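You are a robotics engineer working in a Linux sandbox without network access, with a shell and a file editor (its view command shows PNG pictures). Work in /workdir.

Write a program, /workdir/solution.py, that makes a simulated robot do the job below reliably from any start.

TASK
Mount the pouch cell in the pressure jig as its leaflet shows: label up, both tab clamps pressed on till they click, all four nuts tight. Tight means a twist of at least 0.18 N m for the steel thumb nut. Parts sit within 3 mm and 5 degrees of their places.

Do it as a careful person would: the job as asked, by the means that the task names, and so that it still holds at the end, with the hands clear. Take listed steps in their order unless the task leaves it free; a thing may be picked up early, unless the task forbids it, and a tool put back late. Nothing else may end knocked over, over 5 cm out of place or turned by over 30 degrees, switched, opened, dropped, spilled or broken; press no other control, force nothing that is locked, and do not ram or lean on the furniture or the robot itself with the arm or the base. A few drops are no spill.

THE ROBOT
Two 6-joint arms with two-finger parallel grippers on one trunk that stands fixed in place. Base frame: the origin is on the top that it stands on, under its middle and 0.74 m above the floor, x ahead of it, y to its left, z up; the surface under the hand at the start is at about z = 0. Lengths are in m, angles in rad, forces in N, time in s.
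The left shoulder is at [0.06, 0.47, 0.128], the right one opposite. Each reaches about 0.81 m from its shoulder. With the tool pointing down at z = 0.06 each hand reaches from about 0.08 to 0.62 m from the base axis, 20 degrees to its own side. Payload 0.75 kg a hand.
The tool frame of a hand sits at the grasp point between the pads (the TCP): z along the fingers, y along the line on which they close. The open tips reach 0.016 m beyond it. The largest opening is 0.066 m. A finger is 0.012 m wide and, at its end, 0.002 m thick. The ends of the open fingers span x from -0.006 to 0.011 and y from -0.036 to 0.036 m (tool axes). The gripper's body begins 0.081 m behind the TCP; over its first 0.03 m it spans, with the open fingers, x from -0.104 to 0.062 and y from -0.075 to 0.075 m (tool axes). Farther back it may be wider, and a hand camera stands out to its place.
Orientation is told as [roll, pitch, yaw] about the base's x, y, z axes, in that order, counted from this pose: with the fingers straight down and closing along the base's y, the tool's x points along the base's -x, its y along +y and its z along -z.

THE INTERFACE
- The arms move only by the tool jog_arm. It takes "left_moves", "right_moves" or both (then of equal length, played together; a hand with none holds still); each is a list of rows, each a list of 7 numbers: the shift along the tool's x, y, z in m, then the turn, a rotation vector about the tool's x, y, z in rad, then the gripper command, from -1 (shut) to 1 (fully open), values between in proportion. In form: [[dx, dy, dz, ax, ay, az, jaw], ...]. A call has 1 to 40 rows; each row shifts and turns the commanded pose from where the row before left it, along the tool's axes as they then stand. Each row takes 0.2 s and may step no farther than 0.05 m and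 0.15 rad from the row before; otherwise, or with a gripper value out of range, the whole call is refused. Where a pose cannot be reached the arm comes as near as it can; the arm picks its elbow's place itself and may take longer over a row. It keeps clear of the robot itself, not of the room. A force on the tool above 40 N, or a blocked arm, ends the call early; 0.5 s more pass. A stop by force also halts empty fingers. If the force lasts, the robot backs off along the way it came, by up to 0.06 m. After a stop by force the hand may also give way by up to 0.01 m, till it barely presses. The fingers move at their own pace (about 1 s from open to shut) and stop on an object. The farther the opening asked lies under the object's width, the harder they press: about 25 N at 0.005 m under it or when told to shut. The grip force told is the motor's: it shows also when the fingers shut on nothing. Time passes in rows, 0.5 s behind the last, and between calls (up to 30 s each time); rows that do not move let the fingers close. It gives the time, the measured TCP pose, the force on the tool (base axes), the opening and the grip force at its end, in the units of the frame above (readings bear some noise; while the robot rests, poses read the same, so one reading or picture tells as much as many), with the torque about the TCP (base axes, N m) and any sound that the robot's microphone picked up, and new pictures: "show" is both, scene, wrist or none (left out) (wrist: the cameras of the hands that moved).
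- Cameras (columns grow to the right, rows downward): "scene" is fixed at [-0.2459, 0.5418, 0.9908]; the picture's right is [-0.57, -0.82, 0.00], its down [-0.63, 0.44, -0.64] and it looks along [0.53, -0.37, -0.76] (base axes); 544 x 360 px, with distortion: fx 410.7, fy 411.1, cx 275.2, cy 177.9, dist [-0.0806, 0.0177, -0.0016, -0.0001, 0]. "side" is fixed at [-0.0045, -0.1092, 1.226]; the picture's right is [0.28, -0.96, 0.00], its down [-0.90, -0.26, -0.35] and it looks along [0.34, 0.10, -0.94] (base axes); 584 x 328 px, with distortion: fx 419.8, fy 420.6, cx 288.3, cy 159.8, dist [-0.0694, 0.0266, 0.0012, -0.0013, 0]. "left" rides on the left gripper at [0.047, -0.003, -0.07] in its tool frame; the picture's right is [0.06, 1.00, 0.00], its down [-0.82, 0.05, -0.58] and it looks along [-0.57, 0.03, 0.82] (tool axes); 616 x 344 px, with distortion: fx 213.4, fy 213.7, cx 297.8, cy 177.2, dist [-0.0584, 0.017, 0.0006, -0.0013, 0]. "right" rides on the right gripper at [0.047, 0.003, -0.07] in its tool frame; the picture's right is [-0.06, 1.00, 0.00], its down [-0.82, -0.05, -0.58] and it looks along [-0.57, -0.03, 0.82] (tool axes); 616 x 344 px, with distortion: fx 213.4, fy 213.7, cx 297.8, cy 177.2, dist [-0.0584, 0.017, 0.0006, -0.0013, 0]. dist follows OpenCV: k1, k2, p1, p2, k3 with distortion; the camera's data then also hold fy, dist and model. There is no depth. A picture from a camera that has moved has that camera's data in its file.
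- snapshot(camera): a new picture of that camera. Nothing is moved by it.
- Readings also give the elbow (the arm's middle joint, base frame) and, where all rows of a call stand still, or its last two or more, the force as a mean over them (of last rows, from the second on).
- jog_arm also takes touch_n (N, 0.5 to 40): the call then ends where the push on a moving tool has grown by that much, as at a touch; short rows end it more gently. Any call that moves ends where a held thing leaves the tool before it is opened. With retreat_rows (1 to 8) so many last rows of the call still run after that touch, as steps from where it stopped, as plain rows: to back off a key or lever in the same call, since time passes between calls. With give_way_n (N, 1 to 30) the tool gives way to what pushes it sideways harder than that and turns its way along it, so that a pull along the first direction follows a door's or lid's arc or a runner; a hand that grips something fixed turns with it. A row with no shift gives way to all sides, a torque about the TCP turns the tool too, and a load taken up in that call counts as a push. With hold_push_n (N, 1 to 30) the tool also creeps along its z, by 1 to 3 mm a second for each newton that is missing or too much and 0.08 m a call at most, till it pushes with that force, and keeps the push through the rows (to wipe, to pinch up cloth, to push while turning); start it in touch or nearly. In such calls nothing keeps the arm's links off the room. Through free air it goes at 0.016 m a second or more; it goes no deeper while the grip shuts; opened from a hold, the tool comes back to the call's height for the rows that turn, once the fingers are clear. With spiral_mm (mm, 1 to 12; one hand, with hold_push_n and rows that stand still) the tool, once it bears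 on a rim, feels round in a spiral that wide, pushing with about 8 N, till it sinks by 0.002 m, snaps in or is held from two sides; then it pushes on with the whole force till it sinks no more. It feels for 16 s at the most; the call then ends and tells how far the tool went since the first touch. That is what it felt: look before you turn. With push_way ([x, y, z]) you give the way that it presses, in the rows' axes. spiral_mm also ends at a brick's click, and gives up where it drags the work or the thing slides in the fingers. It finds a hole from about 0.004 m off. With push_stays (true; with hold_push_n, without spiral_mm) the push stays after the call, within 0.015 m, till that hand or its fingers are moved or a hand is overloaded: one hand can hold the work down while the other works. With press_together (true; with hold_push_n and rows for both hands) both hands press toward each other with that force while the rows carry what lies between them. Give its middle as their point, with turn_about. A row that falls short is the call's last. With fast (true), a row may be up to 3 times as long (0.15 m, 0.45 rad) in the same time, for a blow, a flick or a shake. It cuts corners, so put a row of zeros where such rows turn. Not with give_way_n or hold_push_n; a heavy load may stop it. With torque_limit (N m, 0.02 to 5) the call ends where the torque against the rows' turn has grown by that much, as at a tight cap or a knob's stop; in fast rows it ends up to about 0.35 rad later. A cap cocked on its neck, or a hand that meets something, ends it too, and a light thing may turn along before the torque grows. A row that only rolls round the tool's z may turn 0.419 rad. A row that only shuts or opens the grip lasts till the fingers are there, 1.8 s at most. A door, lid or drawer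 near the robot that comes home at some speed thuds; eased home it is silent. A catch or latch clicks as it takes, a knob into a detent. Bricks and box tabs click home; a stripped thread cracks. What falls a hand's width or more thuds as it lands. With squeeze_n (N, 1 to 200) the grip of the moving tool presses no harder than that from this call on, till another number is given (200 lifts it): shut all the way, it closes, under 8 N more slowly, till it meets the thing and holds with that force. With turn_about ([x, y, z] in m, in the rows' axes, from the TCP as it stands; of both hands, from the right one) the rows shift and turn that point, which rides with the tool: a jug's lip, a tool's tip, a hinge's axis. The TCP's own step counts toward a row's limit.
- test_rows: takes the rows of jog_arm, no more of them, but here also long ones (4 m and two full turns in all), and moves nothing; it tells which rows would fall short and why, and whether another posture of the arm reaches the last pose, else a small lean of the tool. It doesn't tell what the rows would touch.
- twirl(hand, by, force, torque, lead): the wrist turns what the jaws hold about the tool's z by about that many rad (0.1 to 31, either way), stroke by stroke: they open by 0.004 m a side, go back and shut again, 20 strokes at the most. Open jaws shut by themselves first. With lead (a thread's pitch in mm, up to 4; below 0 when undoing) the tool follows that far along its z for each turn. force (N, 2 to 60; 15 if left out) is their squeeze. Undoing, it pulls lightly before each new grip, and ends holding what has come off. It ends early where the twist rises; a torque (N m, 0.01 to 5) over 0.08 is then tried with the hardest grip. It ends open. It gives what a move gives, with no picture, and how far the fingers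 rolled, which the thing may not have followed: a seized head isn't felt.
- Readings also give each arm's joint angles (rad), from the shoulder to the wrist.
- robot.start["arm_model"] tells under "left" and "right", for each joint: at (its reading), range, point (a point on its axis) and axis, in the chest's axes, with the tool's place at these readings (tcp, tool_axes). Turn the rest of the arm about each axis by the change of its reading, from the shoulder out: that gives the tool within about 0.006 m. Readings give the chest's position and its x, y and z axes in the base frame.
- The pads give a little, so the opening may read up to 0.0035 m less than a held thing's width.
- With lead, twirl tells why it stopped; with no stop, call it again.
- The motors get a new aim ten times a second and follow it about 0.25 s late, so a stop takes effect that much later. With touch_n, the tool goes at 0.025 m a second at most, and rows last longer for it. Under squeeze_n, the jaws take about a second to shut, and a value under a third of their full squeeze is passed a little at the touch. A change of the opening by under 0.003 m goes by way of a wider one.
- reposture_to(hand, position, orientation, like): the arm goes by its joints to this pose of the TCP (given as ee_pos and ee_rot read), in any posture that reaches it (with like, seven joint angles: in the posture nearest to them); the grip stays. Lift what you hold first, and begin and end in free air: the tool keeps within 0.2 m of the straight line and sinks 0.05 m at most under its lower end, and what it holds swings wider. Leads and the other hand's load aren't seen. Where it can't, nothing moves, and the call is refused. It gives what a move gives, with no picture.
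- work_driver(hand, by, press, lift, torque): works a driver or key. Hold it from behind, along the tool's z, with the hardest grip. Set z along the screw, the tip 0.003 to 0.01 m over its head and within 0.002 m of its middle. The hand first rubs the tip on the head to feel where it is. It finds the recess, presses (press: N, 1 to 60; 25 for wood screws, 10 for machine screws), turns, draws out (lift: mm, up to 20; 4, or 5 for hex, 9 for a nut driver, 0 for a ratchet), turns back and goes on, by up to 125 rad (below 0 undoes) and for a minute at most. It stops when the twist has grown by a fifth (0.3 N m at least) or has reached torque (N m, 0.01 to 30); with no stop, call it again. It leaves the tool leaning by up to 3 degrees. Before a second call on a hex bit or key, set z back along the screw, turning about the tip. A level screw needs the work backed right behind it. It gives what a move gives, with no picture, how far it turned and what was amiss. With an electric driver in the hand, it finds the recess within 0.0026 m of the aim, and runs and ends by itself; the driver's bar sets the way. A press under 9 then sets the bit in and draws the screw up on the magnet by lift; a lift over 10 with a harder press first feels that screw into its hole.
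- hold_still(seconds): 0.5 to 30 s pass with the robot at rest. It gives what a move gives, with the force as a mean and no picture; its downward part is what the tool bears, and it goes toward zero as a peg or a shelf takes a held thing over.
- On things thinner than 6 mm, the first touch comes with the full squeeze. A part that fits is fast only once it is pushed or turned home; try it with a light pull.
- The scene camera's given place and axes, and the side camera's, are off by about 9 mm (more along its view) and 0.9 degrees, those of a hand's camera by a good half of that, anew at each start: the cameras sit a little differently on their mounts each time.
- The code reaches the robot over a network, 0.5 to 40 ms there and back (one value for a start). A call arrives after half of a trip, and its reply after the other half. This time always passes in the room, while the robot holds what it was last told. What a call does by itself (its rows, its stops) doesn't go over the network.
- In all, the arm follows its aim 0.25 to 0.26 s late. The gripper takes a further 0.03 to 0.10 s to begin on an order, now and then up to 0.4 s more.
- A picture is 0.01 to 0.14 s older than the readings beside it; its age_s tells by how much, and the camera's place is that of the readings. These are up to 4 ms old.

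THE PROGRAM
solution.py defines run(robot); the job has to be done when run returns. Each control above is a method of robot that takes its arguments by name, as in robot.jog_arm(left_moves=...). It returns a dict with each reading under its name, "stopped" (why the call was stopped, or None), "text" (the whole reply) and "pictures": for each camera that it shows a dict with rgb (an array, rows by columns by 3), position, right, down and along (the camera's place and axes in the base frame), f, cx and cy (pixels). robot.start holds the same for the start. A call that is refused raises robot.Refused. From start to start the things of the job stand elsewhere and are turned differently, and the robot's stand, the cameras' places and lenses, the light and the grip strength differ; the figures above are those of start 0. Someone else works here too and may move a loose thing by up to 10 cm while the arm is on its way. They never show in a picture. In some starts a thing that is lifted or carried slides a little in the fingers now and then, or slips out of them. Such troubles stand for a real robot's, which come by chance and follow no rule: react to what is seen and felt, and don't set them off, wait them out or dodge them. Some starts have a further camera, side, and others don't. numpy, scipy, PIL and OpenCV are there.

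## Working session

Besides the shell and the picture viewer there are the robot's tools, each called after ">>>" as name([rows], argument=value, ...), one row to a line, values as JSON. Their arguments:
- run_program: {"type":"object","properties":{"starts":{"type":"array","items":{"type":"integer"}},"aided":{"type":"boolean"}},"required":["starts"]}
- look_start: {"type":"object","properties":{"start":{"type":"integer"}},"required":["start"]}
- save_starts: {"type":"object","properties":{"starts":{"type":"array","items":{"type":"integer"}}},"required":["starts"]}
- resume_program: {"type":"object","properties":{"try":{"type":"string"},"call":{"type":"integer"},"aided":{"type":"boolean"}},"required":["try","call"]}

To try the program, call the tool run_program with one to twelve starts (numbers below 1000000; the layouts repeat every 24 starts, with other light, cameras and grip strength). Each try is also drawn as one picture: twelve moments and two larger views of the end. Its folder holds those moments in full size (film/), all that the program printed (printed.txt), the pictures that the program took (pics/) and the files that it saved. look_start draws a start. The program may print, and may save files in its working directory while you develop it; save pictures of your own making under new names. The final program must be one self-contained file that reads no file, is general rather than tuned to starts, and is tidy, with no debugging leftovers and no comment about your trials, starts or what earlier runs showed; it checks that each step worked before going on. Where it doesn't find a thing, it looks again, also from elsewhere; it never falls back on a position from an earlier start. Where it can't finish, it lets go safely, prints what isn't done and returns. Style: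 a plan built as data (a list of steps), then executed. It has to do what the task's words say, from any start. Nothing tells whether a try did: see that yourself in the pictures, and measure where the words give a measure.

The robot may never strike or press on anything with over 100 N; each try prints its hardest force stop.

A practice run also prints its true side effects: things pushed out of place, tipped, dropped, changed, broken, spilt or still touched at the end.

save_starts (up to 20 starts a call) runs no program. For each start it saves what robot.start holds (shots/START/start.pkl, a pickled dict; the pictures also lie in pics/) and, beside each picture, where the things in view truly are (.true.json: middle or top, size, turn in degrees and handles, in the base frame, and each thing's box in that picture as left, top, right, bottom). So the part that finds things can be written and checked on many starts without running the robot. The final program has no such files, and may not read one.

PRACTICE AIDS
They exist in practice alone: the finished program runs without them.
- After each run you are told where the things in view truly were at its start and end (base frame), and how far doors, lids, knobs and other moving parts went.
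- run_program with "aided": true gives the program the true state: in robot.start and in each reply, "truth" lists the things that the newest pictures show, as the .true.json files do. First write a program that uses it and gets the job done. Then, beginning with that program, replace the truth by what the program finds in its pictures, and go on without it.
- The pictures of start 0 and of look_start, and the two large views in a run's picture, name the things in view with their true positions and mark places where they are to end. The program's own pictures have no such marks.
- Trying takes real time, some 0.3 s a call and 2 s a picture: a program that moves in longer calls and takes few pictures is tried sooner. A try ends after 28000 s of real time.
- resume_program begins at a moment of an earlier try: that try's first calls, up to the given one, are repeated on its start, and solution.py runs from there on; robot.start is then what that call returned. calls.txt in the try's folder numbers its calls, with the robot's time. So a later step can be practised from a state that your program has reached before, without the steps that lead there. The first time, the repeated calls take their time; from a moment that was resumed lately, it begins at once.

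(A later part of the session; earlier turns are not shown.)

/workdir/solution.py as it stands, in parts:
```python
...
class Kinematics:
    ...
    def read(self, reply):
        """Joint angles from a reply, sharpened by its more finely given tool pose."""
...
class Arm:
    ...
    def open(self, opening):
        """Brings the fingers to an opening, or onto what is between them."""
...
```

>>> run_program(starts=[108,111,114,116,118], aided=true)

```text
start 108: the program ran to its end; ended at 264 s after 158 calls; force stops 0; side effects: none; picture: runs/038_start108/film.png
truly, at the start (base frame, m): jig base middle [0.346, 0.228, 0.056], turned 8.0 degrees; silicone pad middle [0.131, 0.223, 0.004], turned 117.0 degrees; silicone pad middle [0.212, 0.427, 0.01], turned 5.0 degrees; pouch cell middle [0.122, 0.339, 0.005], turned 16.0 degrees; pressure plate middle [0.368, 0.393, 0.02], turned -108.0 degrees; black top plate middle [0.475, 0.12, 0.021], turned -90.0 degrees; blue spring middle [0.261, 0.351, 0.021], turned 144.0 degrees; blue spring middle [0.391, -0.012, 0.021], turned -24.0 degrees; blue spring middle [0.526, -0.07, 0.021], turned -37.0 degrees; blue spring middle [0.4, -0.076, 0.021], turned -117.0 degrees; black tab clamp middle [0.338, -0.074, 0.016], turned 47.0 degrees; red tab clamp middle [0.511, 0.381, 0.016], turned 64.0 degrees; steel thumb nut middle [0.153, 0.099, 0.007], turned 138.0 degrees; steel thumb nut middle [0.261, -0.068, 0.013], turned -125.0 degrees; steel thumb nut middle [0.438, 0.009, 0.013], turned -141.0 degrees; steel thumb nut middle [0.323, 0.101, 0.013], turned -100.0 degrees
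truly, at the end (base frame, m): jig base middle [0.346, 0.228, 0.056], turned 8.0 degrees; silicone pad middle [0.343, 0.25, 0.026], turned -173.0 degrees; silicone pad middle [0.212, 0.427, 0.01], turned 5.0 degrees; pouch cell middle [0.122, 0.339, 0.005], turned 16.0 degrees; pressure plate middle [0.368, 0.393, 0.02], turned -108.0 degrees; black top plate middle [0.475, 0.12, 0.021], turned -90.0 degrees; blue spring middle [0.261, 0.351, 0.021], turned 144.0 degrees; blue spring middle [0.391, -0.012, 0.021], turned -24.0 degrees; blue spring middle [0.526, -0.07, 0.021], turned -37.0 degrees; blue spring middle [0.4, -0.076, 0.021], turned -116.0 degrees; black tab clamp middle [0.338, -0.074, 0.016], turned 47.0 degrees; red tab clamp middle [0.511, 0.381, 0.016], turned 64.0 degrees; steel thumb nut middle [0.153, 0.099, 0.007], turned 138.0 degrees; steel thumb nut middle [0.261, -0.068, 0.013], turned -125.0 degrees; steel thumb nut middle [0.438, 0.009, 0.013], turned -141.0 degrees; steel thumb nut middle [0.323, 0.101, 0.013], turned -100.0 degrees
lay in the lower pad: INJECTED the held thing left the tool
lay in the lower pad: the arm did not get through: stopped in row 8 (left hand): the held thing left the tool; the commanded pose is now the measured one
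The cell is mounted.

start 111: the program ran to its end; ended at 214 s after 128 calls; force stops 0; side effects: none; picture: runs/038_start111/film.png
truly, at the start (base frame, m): jig base middle [0.297, 0.21, 0.056], turned -90.0 degrees; silicone pad middle [0.306, 0.056, 0.01], turned -91.0 degrees; silicone pad middle [0.529, 0.379, 0.01], turned -95.0 degrees; pouch cell middle [0.379, 0.395, 0.011], turned -90.0 degrees; pressure plate middle [0.436, 0.271, 0.02], turned 95.0 degrees; black top plate middle [0.475, 0.12, 0.021], turned -90.0 degrees; blue spring middle [0.196, 0.364, 0.015], turned 179.0 degrees; blue spring middle [0.175, 0.261, 0.015], turned 32.0 degrees; blue spring middle [0.351, -0.055, 0.021], turned 128.0 degrees; blue spring middle [0.106, 0.149, 0.015], turned 111.0 degrees; black tab clamp middle [0.294, -0.101, 0.014], turned -156.0 degrees; red tab clamp middle [0.404, 0.475, 0.016], turned 48.0 degrees; steel thumb nut middle [0.23, -0.042, 0.013], turned -153.0 degrees; steel thumb nut middle [0.469, 0.028, 0.013], turned 111.0 degrees; steel thumb nut middle [0.467, -0.043, 0.013], turned -64.0 degrees; steel thumb nut middle [0.159, 0.036, 0.007], turned -176.0 degrees
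truly, at the end (base frame, m): jig base middle [0.298, 0.21, 0.056], turned -90.0 degrees; silicone pad middle [0.32, 0.21, 0.026], turned -89.0 degrees; silicone pad middle [0.529, 0.379, 0.01], turned -95.0 degrees; pouch cell middle [0.379, 0.395, 0.011], turned -90.0 degrees; pressure plate middle [0.436, 0.271, 0.02], turned 95.0 degrees; black top plate middle [0.475, 0.12, 0.021], turned -90.0 degrees; blue spring middle [0.196, 0.364, 0.015], turned 179.0 degrees; blue spring middle [0.175, 0.261, 0.015], turned 32.0 degrees; blue spring middle [0.351, -0.055, 0.021], turned 128.0 degrees; blue spring middle [0.106, 0.149, 0.015], turned 111.0 degrees; black tab clamp middle [0.294, -0.101, 0.014], turned -156.0 degrees; red tab clamp middle [0.404, 0.475, 0.016], turned 48.0 degrees; steel thumb nut middle [0.23, -0.042, 0.013], turned -153.0 degrees; steel thumb nut middle [0.469, 0.028, 0.013], turned 111.0 degrees; steel thumb nut middle [0.467, -0.043, 0.013], turned -64.0 degrees; steel thumb nut middle [0.159, 0.036, 0.007], turned -176.0 degrees
lay in the lower pad: INJECTED the held thing left the tool
The cell is mounted.

start 114: the program ran to its end; ended at 270 s after 157 calls; force stops 0; side effects: none; picture: runs/038_start114/film.png
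truly, at the start (base frame, m): jig base middle [0.298, 0.21, 0.056], turned -90.0 degrees; silicone pad middle [0.188, 0.411, 0.007], turned -91.0 degrees; silicone pad middle [0.267, 0.451, 0.01], turned -2.0 degrees; pouch cell middle [0.348, 0.366, 0.011], turned 13.0 degrees; pressure plate middle [0.495, 0.35, 0.02], turned -111.0 degrees; black top plate middle [0.475, 0.074, 0.021], turned 102.0 degrees; blue spring middle [0.136, 0.068, 0.015], turned -131.0 degrees; blue spring middle [0.191, -0.073, 0.015], turned -123.0 degrees; blue spring middle [0.183, 0.112, 0.015], turned 142.0 degrees; blue spring middle [0.391, 0.105, 0.021], turned 121.0 degrees; black tab clamp middle [0.263, 0.117, 0.016], turned -37.0 degrees; red tab clamp middle [0.195, 0.297, 0.01], turned 177.0 degrees; steel thumb nut middle [0.193, 0.346, 0.007], turned 71.0 degrees; steel thumb nut middle [0.377, -0.06, 0.013], turned -81.0 degrees; steel thumb nut middle [0.289, 0.054, 0.013], turned -109.0 degrees; steel thumb nut middle [0.244, -0.065, 0.013], turned -135.0 degrees
truly, at the end (base frame, m): jig base middle [0.298, 0.21, 0.056], turned -90.0 degrees; silicone pad middle [0.32, 0.21, 0.026], turned -91.0 degrees; silicone pad middle [0.267, 0.451, 0.01], turned -2.0 degrees; pouch cell middle [0.348, 0.366, 0.011], turned 13.0 degrees; pressure plate middle [0.495, 0.35, 0.02], turned -111.0 degrees; black top plate middle [0.475, 0.074, 0.021], turned 102.0 degrees; blue spring middle [0.136, 0.068, 0.015], turned -131.0 degrees; blue spring middle [0.191, -0.073, 0.015], turned -123.0 degrees; blue spring middle [0.183, 0.112, 0.015], turned 142.0 degrees; blue spring middle [0.391, 0.105, 0.021], turned 121.0 degrees; black tab clamp middle [0.263, 0.117, 0.016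], turned -37.0 degrees; red tab clamp middle [0.195, 0.297, 0.01], turned 177.0 degrees; steel thumb nut middle [0.193, 0.346, 0.007], turned 71.0 degrees; steel thumb nut middle [0.377, -0.06, 0.013], turned -81.0 degrees; steel thumb nut middle [0.289, 0.054, 0.013], turned -109.0 degrees; steel thumb nut middle [0.244, -0.065, 0.013], turned -135.0 degrees
lay in the lower pad: INJECTED the held thing left the tool
The cell is mounted.

start 116: the program ran to its end; ended at 239 s after 153 calls; force stops 0; side effects: none; picture: runs/038_start116/film.png
truly, at the start (base frame, m): jig base middle [0.149, 0.184, 0.053], turned 7.0 degrees; silicone pad middle [0.251, 0.334, 0.01], turned 84.0 degrees; silicone pad middle [0.213, 0.441, 0.01], turned 133.0 degrees; pouch cell middle [0.331, 0.462, 0.011], turned -84.0 degrees; pressure plate middle [0.475, 0.28, 0.02], turned -90.0 degrees; black top plate middle [0.475, 0.12, 0.021], turned -90.0 degrees; blue spring middle [0.226, 0.036, 0.021], turned -131.0 degrees; blue spring middle [0.452, -0.045, 0.021], turned 174.0 degrees; blue spring middle [0.554, -0.083, 0.015], turned -71.0 degrees; blue spring middle [0.339, -0.093, 0.015], turned 48.0 degrees; black tab clamp middle [0.397, 0.072, 0.016], turned 172.0 degrees; red tab clamp middle [0.386, 0.209, 0.016], turned 174.0 degrees; steel thumb nut middle [0.043, 0.084, 0.007], turned -29.0 degrees; steel thumb nut middle [0.279, -0.04, 0.013], turned -87.0 degrees; steel thumb nut middle [0.364, 0.317, 0.013], turned 3.0 degrees; steel thumb nut middle [0.549, -0.034, 0.008], turned 66.0 degrees
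truly, at the end (base frame, m): jig base middle [0.15, 0.185, 0.053], turned 6.0 degrees; silicone pad middle [0.251, 0.334, 0.01], turned 84.0 degrees; silicone pad middle [0.148, 0.207, 0.023], turned 6.0 degrees; pouch cell middle [0.331, 0.462, 0.011], turned -84.0 degrees; pressure plate middle [0.475, 0.28, 0.02], turned -90.0 degrees; black top plate middle [0.475, 0.12, 0.021], turned -90.0 degrees; blue spring middle [0.226, 0.036, 0.021], turned -131.0 degrees; blue spring middle [0.452, -0.045, 0.021], turned 174.0 degrees; blue spring middle [0.554, -0.083, 0.015], turned -71.0 degrees; blue spring middle [0.339, -0.093, 0.015], turned 48.0 degrees; black tab clamp middle [0.397, 0.072, 0.016], turned 172.0 degrees; red tab clamp middle [0.386, 0.209, 0.016], turned 174.0 degrees; steel thumb nut middle [0.043, 0.084, 0.007], turned -29.0 degrees; steel thumb nut middle [0.279, -0.04, 0.013], turned -87.0 degrees; steel thumb nut middle [0.364, 0.317, 0.013], turned 3.0 degrees; steel thumb nut middle [0.549, -0.034, 0.008], turned 66.0 degrees
lay in the lower pad: INJECTED the held thing left the tool
The cell is mounted.

start 118: the program ran to its end; ended at 241 s after 150 calls; force stops 0; side effects: none; picture: runs/038_start118/film.png
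truly, at the start (base frame, m): jig base middle [0.211, 0.185, 0.054], turned 97.0 degrees; silicone pad middle [0.27, 0.35, 0.01], turned -90.0 degrees; silicone pad middle [0.179, 0.345, 0.007], turned 126.0 degrees; pouch cell middle [0.206, 0.441, 0.011], turned 58.0 degrees; pressure plate middle [0.475, 0.28, 0.02], turned -90.0 degrees; black top plate middle [0.475, 0.12, 0.021], turned -90.0 degrees; blue spring middle [0.377, -0.095, 0.007], turned 0.0 degrees; blue spring middle [0.25, -0.05, 0.021], turned 75.0 degrees; blue spring middle [0.192, -0.075, 0.015], turned -149.0 degrees; blue spring middle [0.334, -0.05, 0.021], turned 97.0 degrees; black tab clamp middle [0.139, 0.015, 0.01], turned 92.0 degrees; red tab clamp middle [0.4, 0.35, 0.016], turned -90.0 degrees; steel thumb nut middle [0.549, -0.077, 0.01], turned -128.0 degrees; steel thumb nut middle [0.399, 0.124, 0.013], turned -43.0 degrees; steel thumb nut middle [0.425, -0.047, 0.013], turned 167.0 degrees; steel thumb nut middle [0.494, -0.065, 0.013], turned -12.0 degrees
truly, at the end (base frame, m): jig base middle [0.211, 0.185, 0.054], turned 97.0 degrees; silicone pad middle [0.27, 0.35, 0.01], turned -90.0 degrees; silicone pad middle [0.189, 0.181, 0.023], turned -83.0 degrees; pouch cell middle [0.206, 0.441, 0.011], turned 58.0 degrees; pressure plate middle [0.475, 0.28, 0.02], turned -90.0 degrees; black top plate middle [0.475, 0.12, 0.021], turned -90.0 degrees; blue spring middle [0.377, -0.095, 0.007], turned 0.0 degrees; blue spring middle [0.25, -0.05, 0.021], turned 75.0 degrees; blue spring middle [0.192, -0.075, 0.015], turned -149.0 degrees; blue spring middle [0.334, -0.05, 0.021], turned 97.0 degrees; black tab clamp middle [0.139, 0.015, 0.01], turned 92.0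 degrees; red tab clamp middle [0.4, 0.35, 0.016], turned -90.0 degrees; steel thumb nut middle [0.55, -0.078, 0.01], turned -128.0 degrees; steel thumb nut middle [0.399, 0.124, 0.013], turned -43.0 degrees; steel thumb nut middle [0.425, -0.047, 0.013], turned 167.0 degrees; steel thumb nut middle [0.494, -0.065, 0.013], turned -12.0 degrees
lay in the lower pad: INJECTED the held thing left the tool
The cell is mounted.
```

```bash
cd /workdir && cat src/10_geometry.py src/30_camera.py; cat dev/lint.py st
```

```text
import functools
import itertools
import re
from dataclasses import dataclass

import cv2
import numpy as np
from scipy.spatial import cKDTree
from scipy.spatial.transform import Rotation

cv2.setNumThreads(1)

MM = 0.001
DEG = np.pi / 180
HAND = "left"
UP = np.array([0.0, 0.0, 1.0])


class Trouble(Exception):
    """An attempt did not work; the message says what was seen or felt."""


# ---------------------------------------------------------------- geometry

def rot(vector):
    return Rotation.from_rotvec(vector).as_matrix()


def rotvec(matrix):
    return Rotation.from_matrix(matrix).as_rotvec()


def about(axis, angle):
    """Rotation about the x (0), y (1) or z (2) axis."""
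    i, j = (axis + 1) % 3, (axis + 2) % 3
    matrix = np.eye(3)
    matrix[i, i] = matrix[j, j] = np.cos(angle)
    matrix[j, i] = np.sin(angle)
    matrix[i, j] = -matrix[j, i]
    return matrix


def frame(position=(0, 0, 0), rotation=None):
    pose = np.eye(4)
    pose[:3, 3] = position
    if rotation is not None:
        pose[:3, :3] = rotation
    return pose


def turned(yaw):
    return frame(rotation=about(2, yaw))


def inverse(pose):
    return frame(-pose[:3, :3].T @ pose[:3, 3], pose[:3, :3].T)


def carry(pose, points):
    return np.asarray(points) @ pose[:3, :3].T + pose[:3, 3]


def twist(vector):
    """Pose from a shift and a rotation vector."""
    return frame(vector[:3], rot(vector[3:]))


def untwist(pose):
    return np.r_[pose[:3, 3], rotvec(pose[:3, :3])]


def shifted(pose, offset):
    return frame(pose[:3, 3] + offset, pose[:3, :3])


def between(start, goal, share):
    """The pose a share of the way along the straight line from one pose to another."""
    return start @ twist(share * untwist(inverse(start) @ goal))


def length(vectors):
    return np.linalg.norm(vectors, axis=-1)


def unit(vectors):
    return vectors / np.maximum(length(vectors), 1e-12)[..., None]


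def wrap(angle):
    return (angle + np.pi) % (2 * np.pi) - np.pi


def heading(pose):
    return np.arctan2(pose[1, 0], pose[0, 0])


def lean(pose):
    """Angle between a pose's z axis and the vertical, whichever way up."""
    return np.arccos(min(1.0, abs(pose[2, 2])))


def pointing_down(position, yaw, pitch=0.0, roll=0.0):
    """Tool pose whose camera faces `yaw`; a positive pitch swings the tips that way."""
    return frame(position, about(2, yaw) @ about(0, roll) @ about(1, np.pi - pitch))


class Kinematics:
    """The arm as a waist, two links and a spherical wrist."""

    JOINTS = [0, 1, 3, 4, 5, 6]

    def __init__(self, start):
        model = start["arm_model"][HAND]
        points, axes, at, self.limits = (
            np.array(model[key])[self.JOINTS] for key in ("point", "axis", "at", "range"))
        self.sense = np.sign(axes[0, 2])
        self.shoulder = points[1] + start["chest position"]
        upper = about(2, -self.sense * at[0]) @ (points[2] - points[1])
        self.crank = np.arctan2(upper[0], upper[2]) - at[1]
        self.upper = length(upper)
        self.fore = length(points[4] - points[2])
        self.hand = length(model["tcp"] - points[4])

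    def forward(self, q):
        waist = about(2, self.sense * q[0])
        fore = waist @ about(1, q[1] + q[2])
        tool = fore @ about(2, self.sense * q[3]) @ about(1, q[4]) @ about(2, self.sense * q[5])
        upper = waist @ about(1, q[1] + self.crank)
        reach = self.upper * upper[:, 2] + self.fore * fore[:, 2] + self.hand * tool[:, 2]
        return frame(self.shoulder + reach, tool)

    def solve(self, pose, margin=0.12):
        """Joint angles for a tool pose, elbow up, or None if it is out of reach."""
        wrist = pose[:3, 3] - self.hand * pose[:3, 2] - self.shoulder
        cosine = (wrist @ wrist - self.upper ** 2 - self.fore ** 2) / (2 * self.upper * self.fore)
        if abs(cosine) > np.cos(0.1 + 1.7 * margin):
            return None
        bend = np.arccos(cosine)
        swing = np.arctan2(np.hypot(*wrist[:2]), wrist[2]) - np.arctan2(
            self.fore * np.sin(bend), self.upper + self.fore * cosine)
        waist = np.arctan2(wrist[1], wrist[0])
        rest = (about(2, waist) @ about(1, swing + bend)).T @ pose[:3, :3]
        q = np.array([self.sense * waist, swing - self.crank, bend + self.crank,
                      self.sense * np.arctan2(rest[1, 2], rest[0, 2]),
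                      np.arccos(np.clip(rest[2, 2], -1, 1)),
                      self.sense * np.arctan2(rest[2, 1], -rest[2, 0])])
        inside = (q > self.limits[:, 0] + margin) & (q < self.limits[:, 1] - margin)
        return q if inside.all() and q[4] > 0.25 and abs(q[3]) < 1.6 else None

    def jacobian(self, q):
        pose = self.forward(q)
        columns = []
        for step in 1e-5 * np.eye(6):
            moved = self.forward(q + step)
            spin = moved[:3, :3] @ pose[:3, :3].T
            columns.append([*(moved - pose)[:3, 3], spin[2, 1], spin[0, 2], spin[1, 0]])
        return np.array(columns).T / 1e-5

    def read(self, reply):
        """Joint angles from a reply, sharpened by its more finely given tool pose."""
        q = np.array(reply[HAND + "_joint angles"])[self.JOINTS]
        pose = self.forward(q)
        told = Rotation.from_euler("xyz", reply[HAND + "_ee_rot"]).as_matrix() @ about(1, np.pi)
        weight = np.array([5, 5, 5, 1, 1, 1])
        miss = weight * np.r_[reply[HAND + "_ee_pos"] - pose[:3, 3], rotvec(told @ pose[:3, :3].T)]
        slope = weight[:, None] * self.jacobian(q)
        return q + np.linalg.solve(slope.T @ slope + np.eye(6), slope.T @ miss)

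    def bearing(self, position):
        return np.arctan2(position[1] - self.shoulder[1], position[0] - self.shoulder[0])

    def distance(self, position):
        return length((position - self.shoulder)[..., :2])


# ---------------------------------------------------------------- camera

class Rig:
    """Where the tool and its camera truly are for given joint readings."""

    MOUNT = twist(np.array([0.04729, -0.00281, -0.07007, -0.4899, -0.4619, 1.4595]))

    def __init__(self, start):
        self.kinematics = Kinematics(start)
        self.gains = np.ones(3, np.float32)
        self.stand = np.eye(4)
        self.adopt(np.zeros(12))
        shot = start["pictures"][HAND]
        self.lens = np.array([[shot["f"], 0, shot["cx"] - 0.5], [0, shot["fy"], shot["cy"] - 0.5], [0, 0, 1]])
        self.size = shot["rgb"].shape[1::-1]
        self.maps = cv2.initUndistortRectifyMap(
            self.lens, np.array(shot["dist"]), None, self.lens, self.size, cv2.CV_32FC1)
        grid = np.dstack(np.meshgrid(*map(range, self.size)))
        self.pixel_rays = np.float32(self.rays(grid.reshape(-1, 2))).reshape(*grid.shape[:2], 3)

    def adopt(self, errors):
        self.errors = errors
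        self.mount = twist(errors[6:]) @ self.MOUNT
        self.masks = {}

    def tool(self, q):
        return self.stand @ self.kinematics.forward(q + self.errors[:6])

    def joints(self, pose, margin=0.12):
        q = self.kinematics.solve(inverse(self.stand) @ pose, margin)
        return None if q is None else q - self.errors[:6]

    def rays(self, pixels):
        return unit(np.c_[pixels, np.ones(len(pixels))] @ np.linalg.inv(self.lens).T)

    def beside_fingers(self, opening_mm):
        """Mask of the pixels that the fingers leave free."""
        if opening_mm not in self.masks:
            mask = np.zeros(self.size[::-1], np.uint8)
            mask[3:-3, 3:-3] = 255
            rim = 4 if self.errors.any() else 24
            for piece in fingers(opening_mm).pieces:
                image = carry(inverse(self.mount), piece.points) @ self.lens.T
                image = image[image[:, 2] > 0.004]
                outline = cv2.convexHull((image[:, :2] / image[:, 2:]).round().astype(np.int32))
                cv2.fillConvexPoly(mask, outline, 0)
                cv2.polylines(mask, [outline], True, 0, rim)
            self.masks[opening_mm] = mask
        return self.masks[opening_mm]

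    def balance(self, views):
        """Sets the colour gains so that the mat shows in its own colour."""
        colours = np.vstack([view.rgb[view.open_pixels() > 0][::7] for view in views]).astype(float)
        red, green, blue = colours.T
        self.gains = np.float32(MAT_RGB / np.median(colours[(blue > 1.25 * red) & (green > 1.15 * red)], axis=0))

    def hsv(self, rgb):
        hsv = cv2.cvtColor(np.float32(rgb * self.gains), cv2.COLOR_RGB2HSV)
        hsv[..., 0] -= 360 * (hsv[..., 0] > 300)
        return hsv


class View:
    """An undistorted picture of the hand camera with the readings it was taken at."""

    def __init__(self, rig, reply):
        self.rig = rig
        self.q = rig.kinematics.read(reply)
        self.opening = reply[HAND + "_opening"]
        self.rgb = cv2.remap(reply["pictures"][HAND]["rgb"], *rig.maps, cv2.INTER_CUBIC)
        self.place()

    def tints(self):
        """For each pixel, how like each colour it is, from 0 to 255; a hole is darker than all round it."""
        hsv = self.rig.hsv(self.rgb)
        tints = {colour: likeness(hsv, ranges) for colour, ranges in COLOURS.items()}
        filled = cv2.morphologyEx(hsv[..., 2], cv2.MORPH_CLOSE, np.ones((15, 15)))
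        tints["hole"] = np.maximum(tints["hole"], np.clip(3 * (0.88 - hsv[..., 2] / (filled + 1)), 0, 1))
        return np.uint8(255 * cv2.merge(list(tints.values())))

    def place(self):
        self.tool = self.rig.tool(self.q)
        self.camera = self.tool @ self.rig.mount
        self.eye = self.camera[:3, 3]
        self.projection = self.rig.lens @ inverse(self.camera)[:3]

    def open_pixels(self):
        return self.rig.beside_fingers(round(self.opening / MM))

    def pixels(self, points):
        """Where points show, and whether that is in the picture and clear of the fingers."""
        projection = self.projection
        image = points @ projection[:, :3].T + projection[:, 3]
        pixels = image[:, :2] / np.maximum(image[:, 2:], 1e-3)
        column, row = np.clip(pixels, 0, np.array(self.rig.size) - 1).round().astype(int).T
        return pixels, (image[:, 2] > 0.02) & (self.open_pixels()[row, column] > 0)

    def sample(self, pixels):
        flat = pixels.reshape(len(pixels), -1, 2).astype(np.float32)
        colours = cv2.remap(self.rgb, flat, None, cv2.INTER_CUBIC, borderMode=cv2.BORDER_REPLICATE)
        return colours.reshape(*pixels.shape[:-1], 3).astype(np.float32)

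    def features(self):
        """Rays and descriptors of keypoints, found in the picture as seen from straight above."""
        lens = np.array([[260.0, 0, 400], [0, 260, 400], [0, 0, 1]])
        upright = lens @ about(0, np.pi) @ self.camera[:3, :3] @ np.linalg.inv(self.rig.lens)
        grey = cv2.warpPerspective(cv2.cvtColor(self.rgb, cv2.COLOR_RGB2GRAY), upright, (800, 800),
                                   flags=cv2.INTER_CUBIC, borderMode=cv2.BORDER_REPLICATE)
        mask = cv2.erode(cv2.warpPerspective(self.open_pixels(), upright, (800, 800)), np.ones((9, 9)))
        points, marks = cv2.SIFT_create(1200, contrastThreshold=0.015,
                                        enable_precise_upscale=True).detectAndCompute(grey, mask)
        pixels = cv2.perspectiveTransform(np.array([[p.pt for p in points]]), np.linalg.inv(upright))[0]
        headings = np.array([p.angle for p in points]) * DEG
        return self.rig.rays(pixels), headings, np.sqrt(marks / marks.sum(1, keepdims=True))


def match_features(views):
    """Pairs of rays that show the same spot: both view numbers and both rays."""
    features = [view.features() for view in views]
    pairs = []
    for i, j in itertools.combinations(range(len(views)), 2):
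        if length(views[i].eye - views[j].eye) < 0.02:
            continue
        (rays_a, headings_a, marks_a), (rays_b, headings_b, marks_b) = features[i], features[j]
        unlike = 1 - marks_a @ marks_b.T
        nearest = unlike.argmin(1)
        two = np.partition(unlike, 1, axis=1)
        sure = ((unlike.argmin(0)[nearest] == np.arange(len(nearest))) & (two[:, 0] < 0.55 * two[:, 1])
                & (np.abs(wrap(headings_a - headings_b[nearest])) < 0.5))
        pairs += [(i, j, a, b) for a, b in zip(rays_a[sure], rays_b[nearest[sure]])]
    return [np.array(column) for column in zip(*pairs)]
"""names used but never defined, in solution.py"""
import ast,builtins,sys
t=ast.parse(open('/workdir/solution.py').read());D=set(dir(builtins));U={};A=set();M={}
for n in ast.walk(t):
    if isinstance(n,(ast.FunctionDef,ast.ClassDef)):D.add(n.name);M[n.name]=n.lineno
    elif isinstance(n,ast.arg):D.add(n.arg)
    elif isinstance(n,ast.alias):D.add((n.asname or n.name).split('.')[0]);M[n.asname or n.name]=0
    elif isinstance(n,ast.ExceptHandler) and n.name:D.add(n.name)
    elif isinstance(n,ast.Attribute):A.add(n.attr)
    elif isinstance(n,ast.Name):
        if isinstance(n.ctx,ast.Store):
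            D.add(n.id)
            if n.id.isupper():M[n.id]=n.lineno
        else:U[n.id]=n.lineno
print('undefined',{k:v for k,v in U.items() if k not in D},'unused',[k for k in M if k not in U and k not in A and not k.startswith('__')])
#!/bin/bash
# st batch : troubles of each run, short
for r in runs/$1*; do echo "## ${r#runs/} $(grep '^==' $r/log.txt | tail -1)"; grep 'TROUBLE\|CRASH\|HEARD.*\(pop\|thud\|crack\)\|Error' $r/log.txt | sed "s/the arm did not get through: //; s/(the readings are from after the stop)//; s/; the commanded pose is now the measured one//; s/stopped in row [0-9]* (left hand): //; s/TROUBLE//; s/'//g; s/, follow, play//; s/bring, fetch, //" | cut -c1-170 | head -${2:-6}; done
```

```bash
cd /workdir && cat > build.py <<'E'
"""build.py [extra files]: concatenates src/*.py (+ extras) into solution.py; with no extras the #DBG lines are left out"""
import sys,glob
text=''.join(open(f).read() for f in sorted(glob.glob('src/*.py'))+sys.argv[1:])
if len(sys.argv)==1: text=''.join(l for l in text.splitlines(True) if '#DBG' not in l)
open('solution.py','w').write(text)
E
python build.py && python dev/lint.py && wc solution.py && awk 'length>120{print FILENAME":"NR": "length}' solution.py; python build.py dev/rec.py
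df -h /workdir | tail -1; free -g | head -2
```

```text
undefined {} unused []
  2153  13153 107327 solution.py
solution.py:1781: 122
/dev/vda        252G   19G   63G  24% /
               total        used        free      shared  buff/cache   available
Mem:               3           0           3           0           0           3
```

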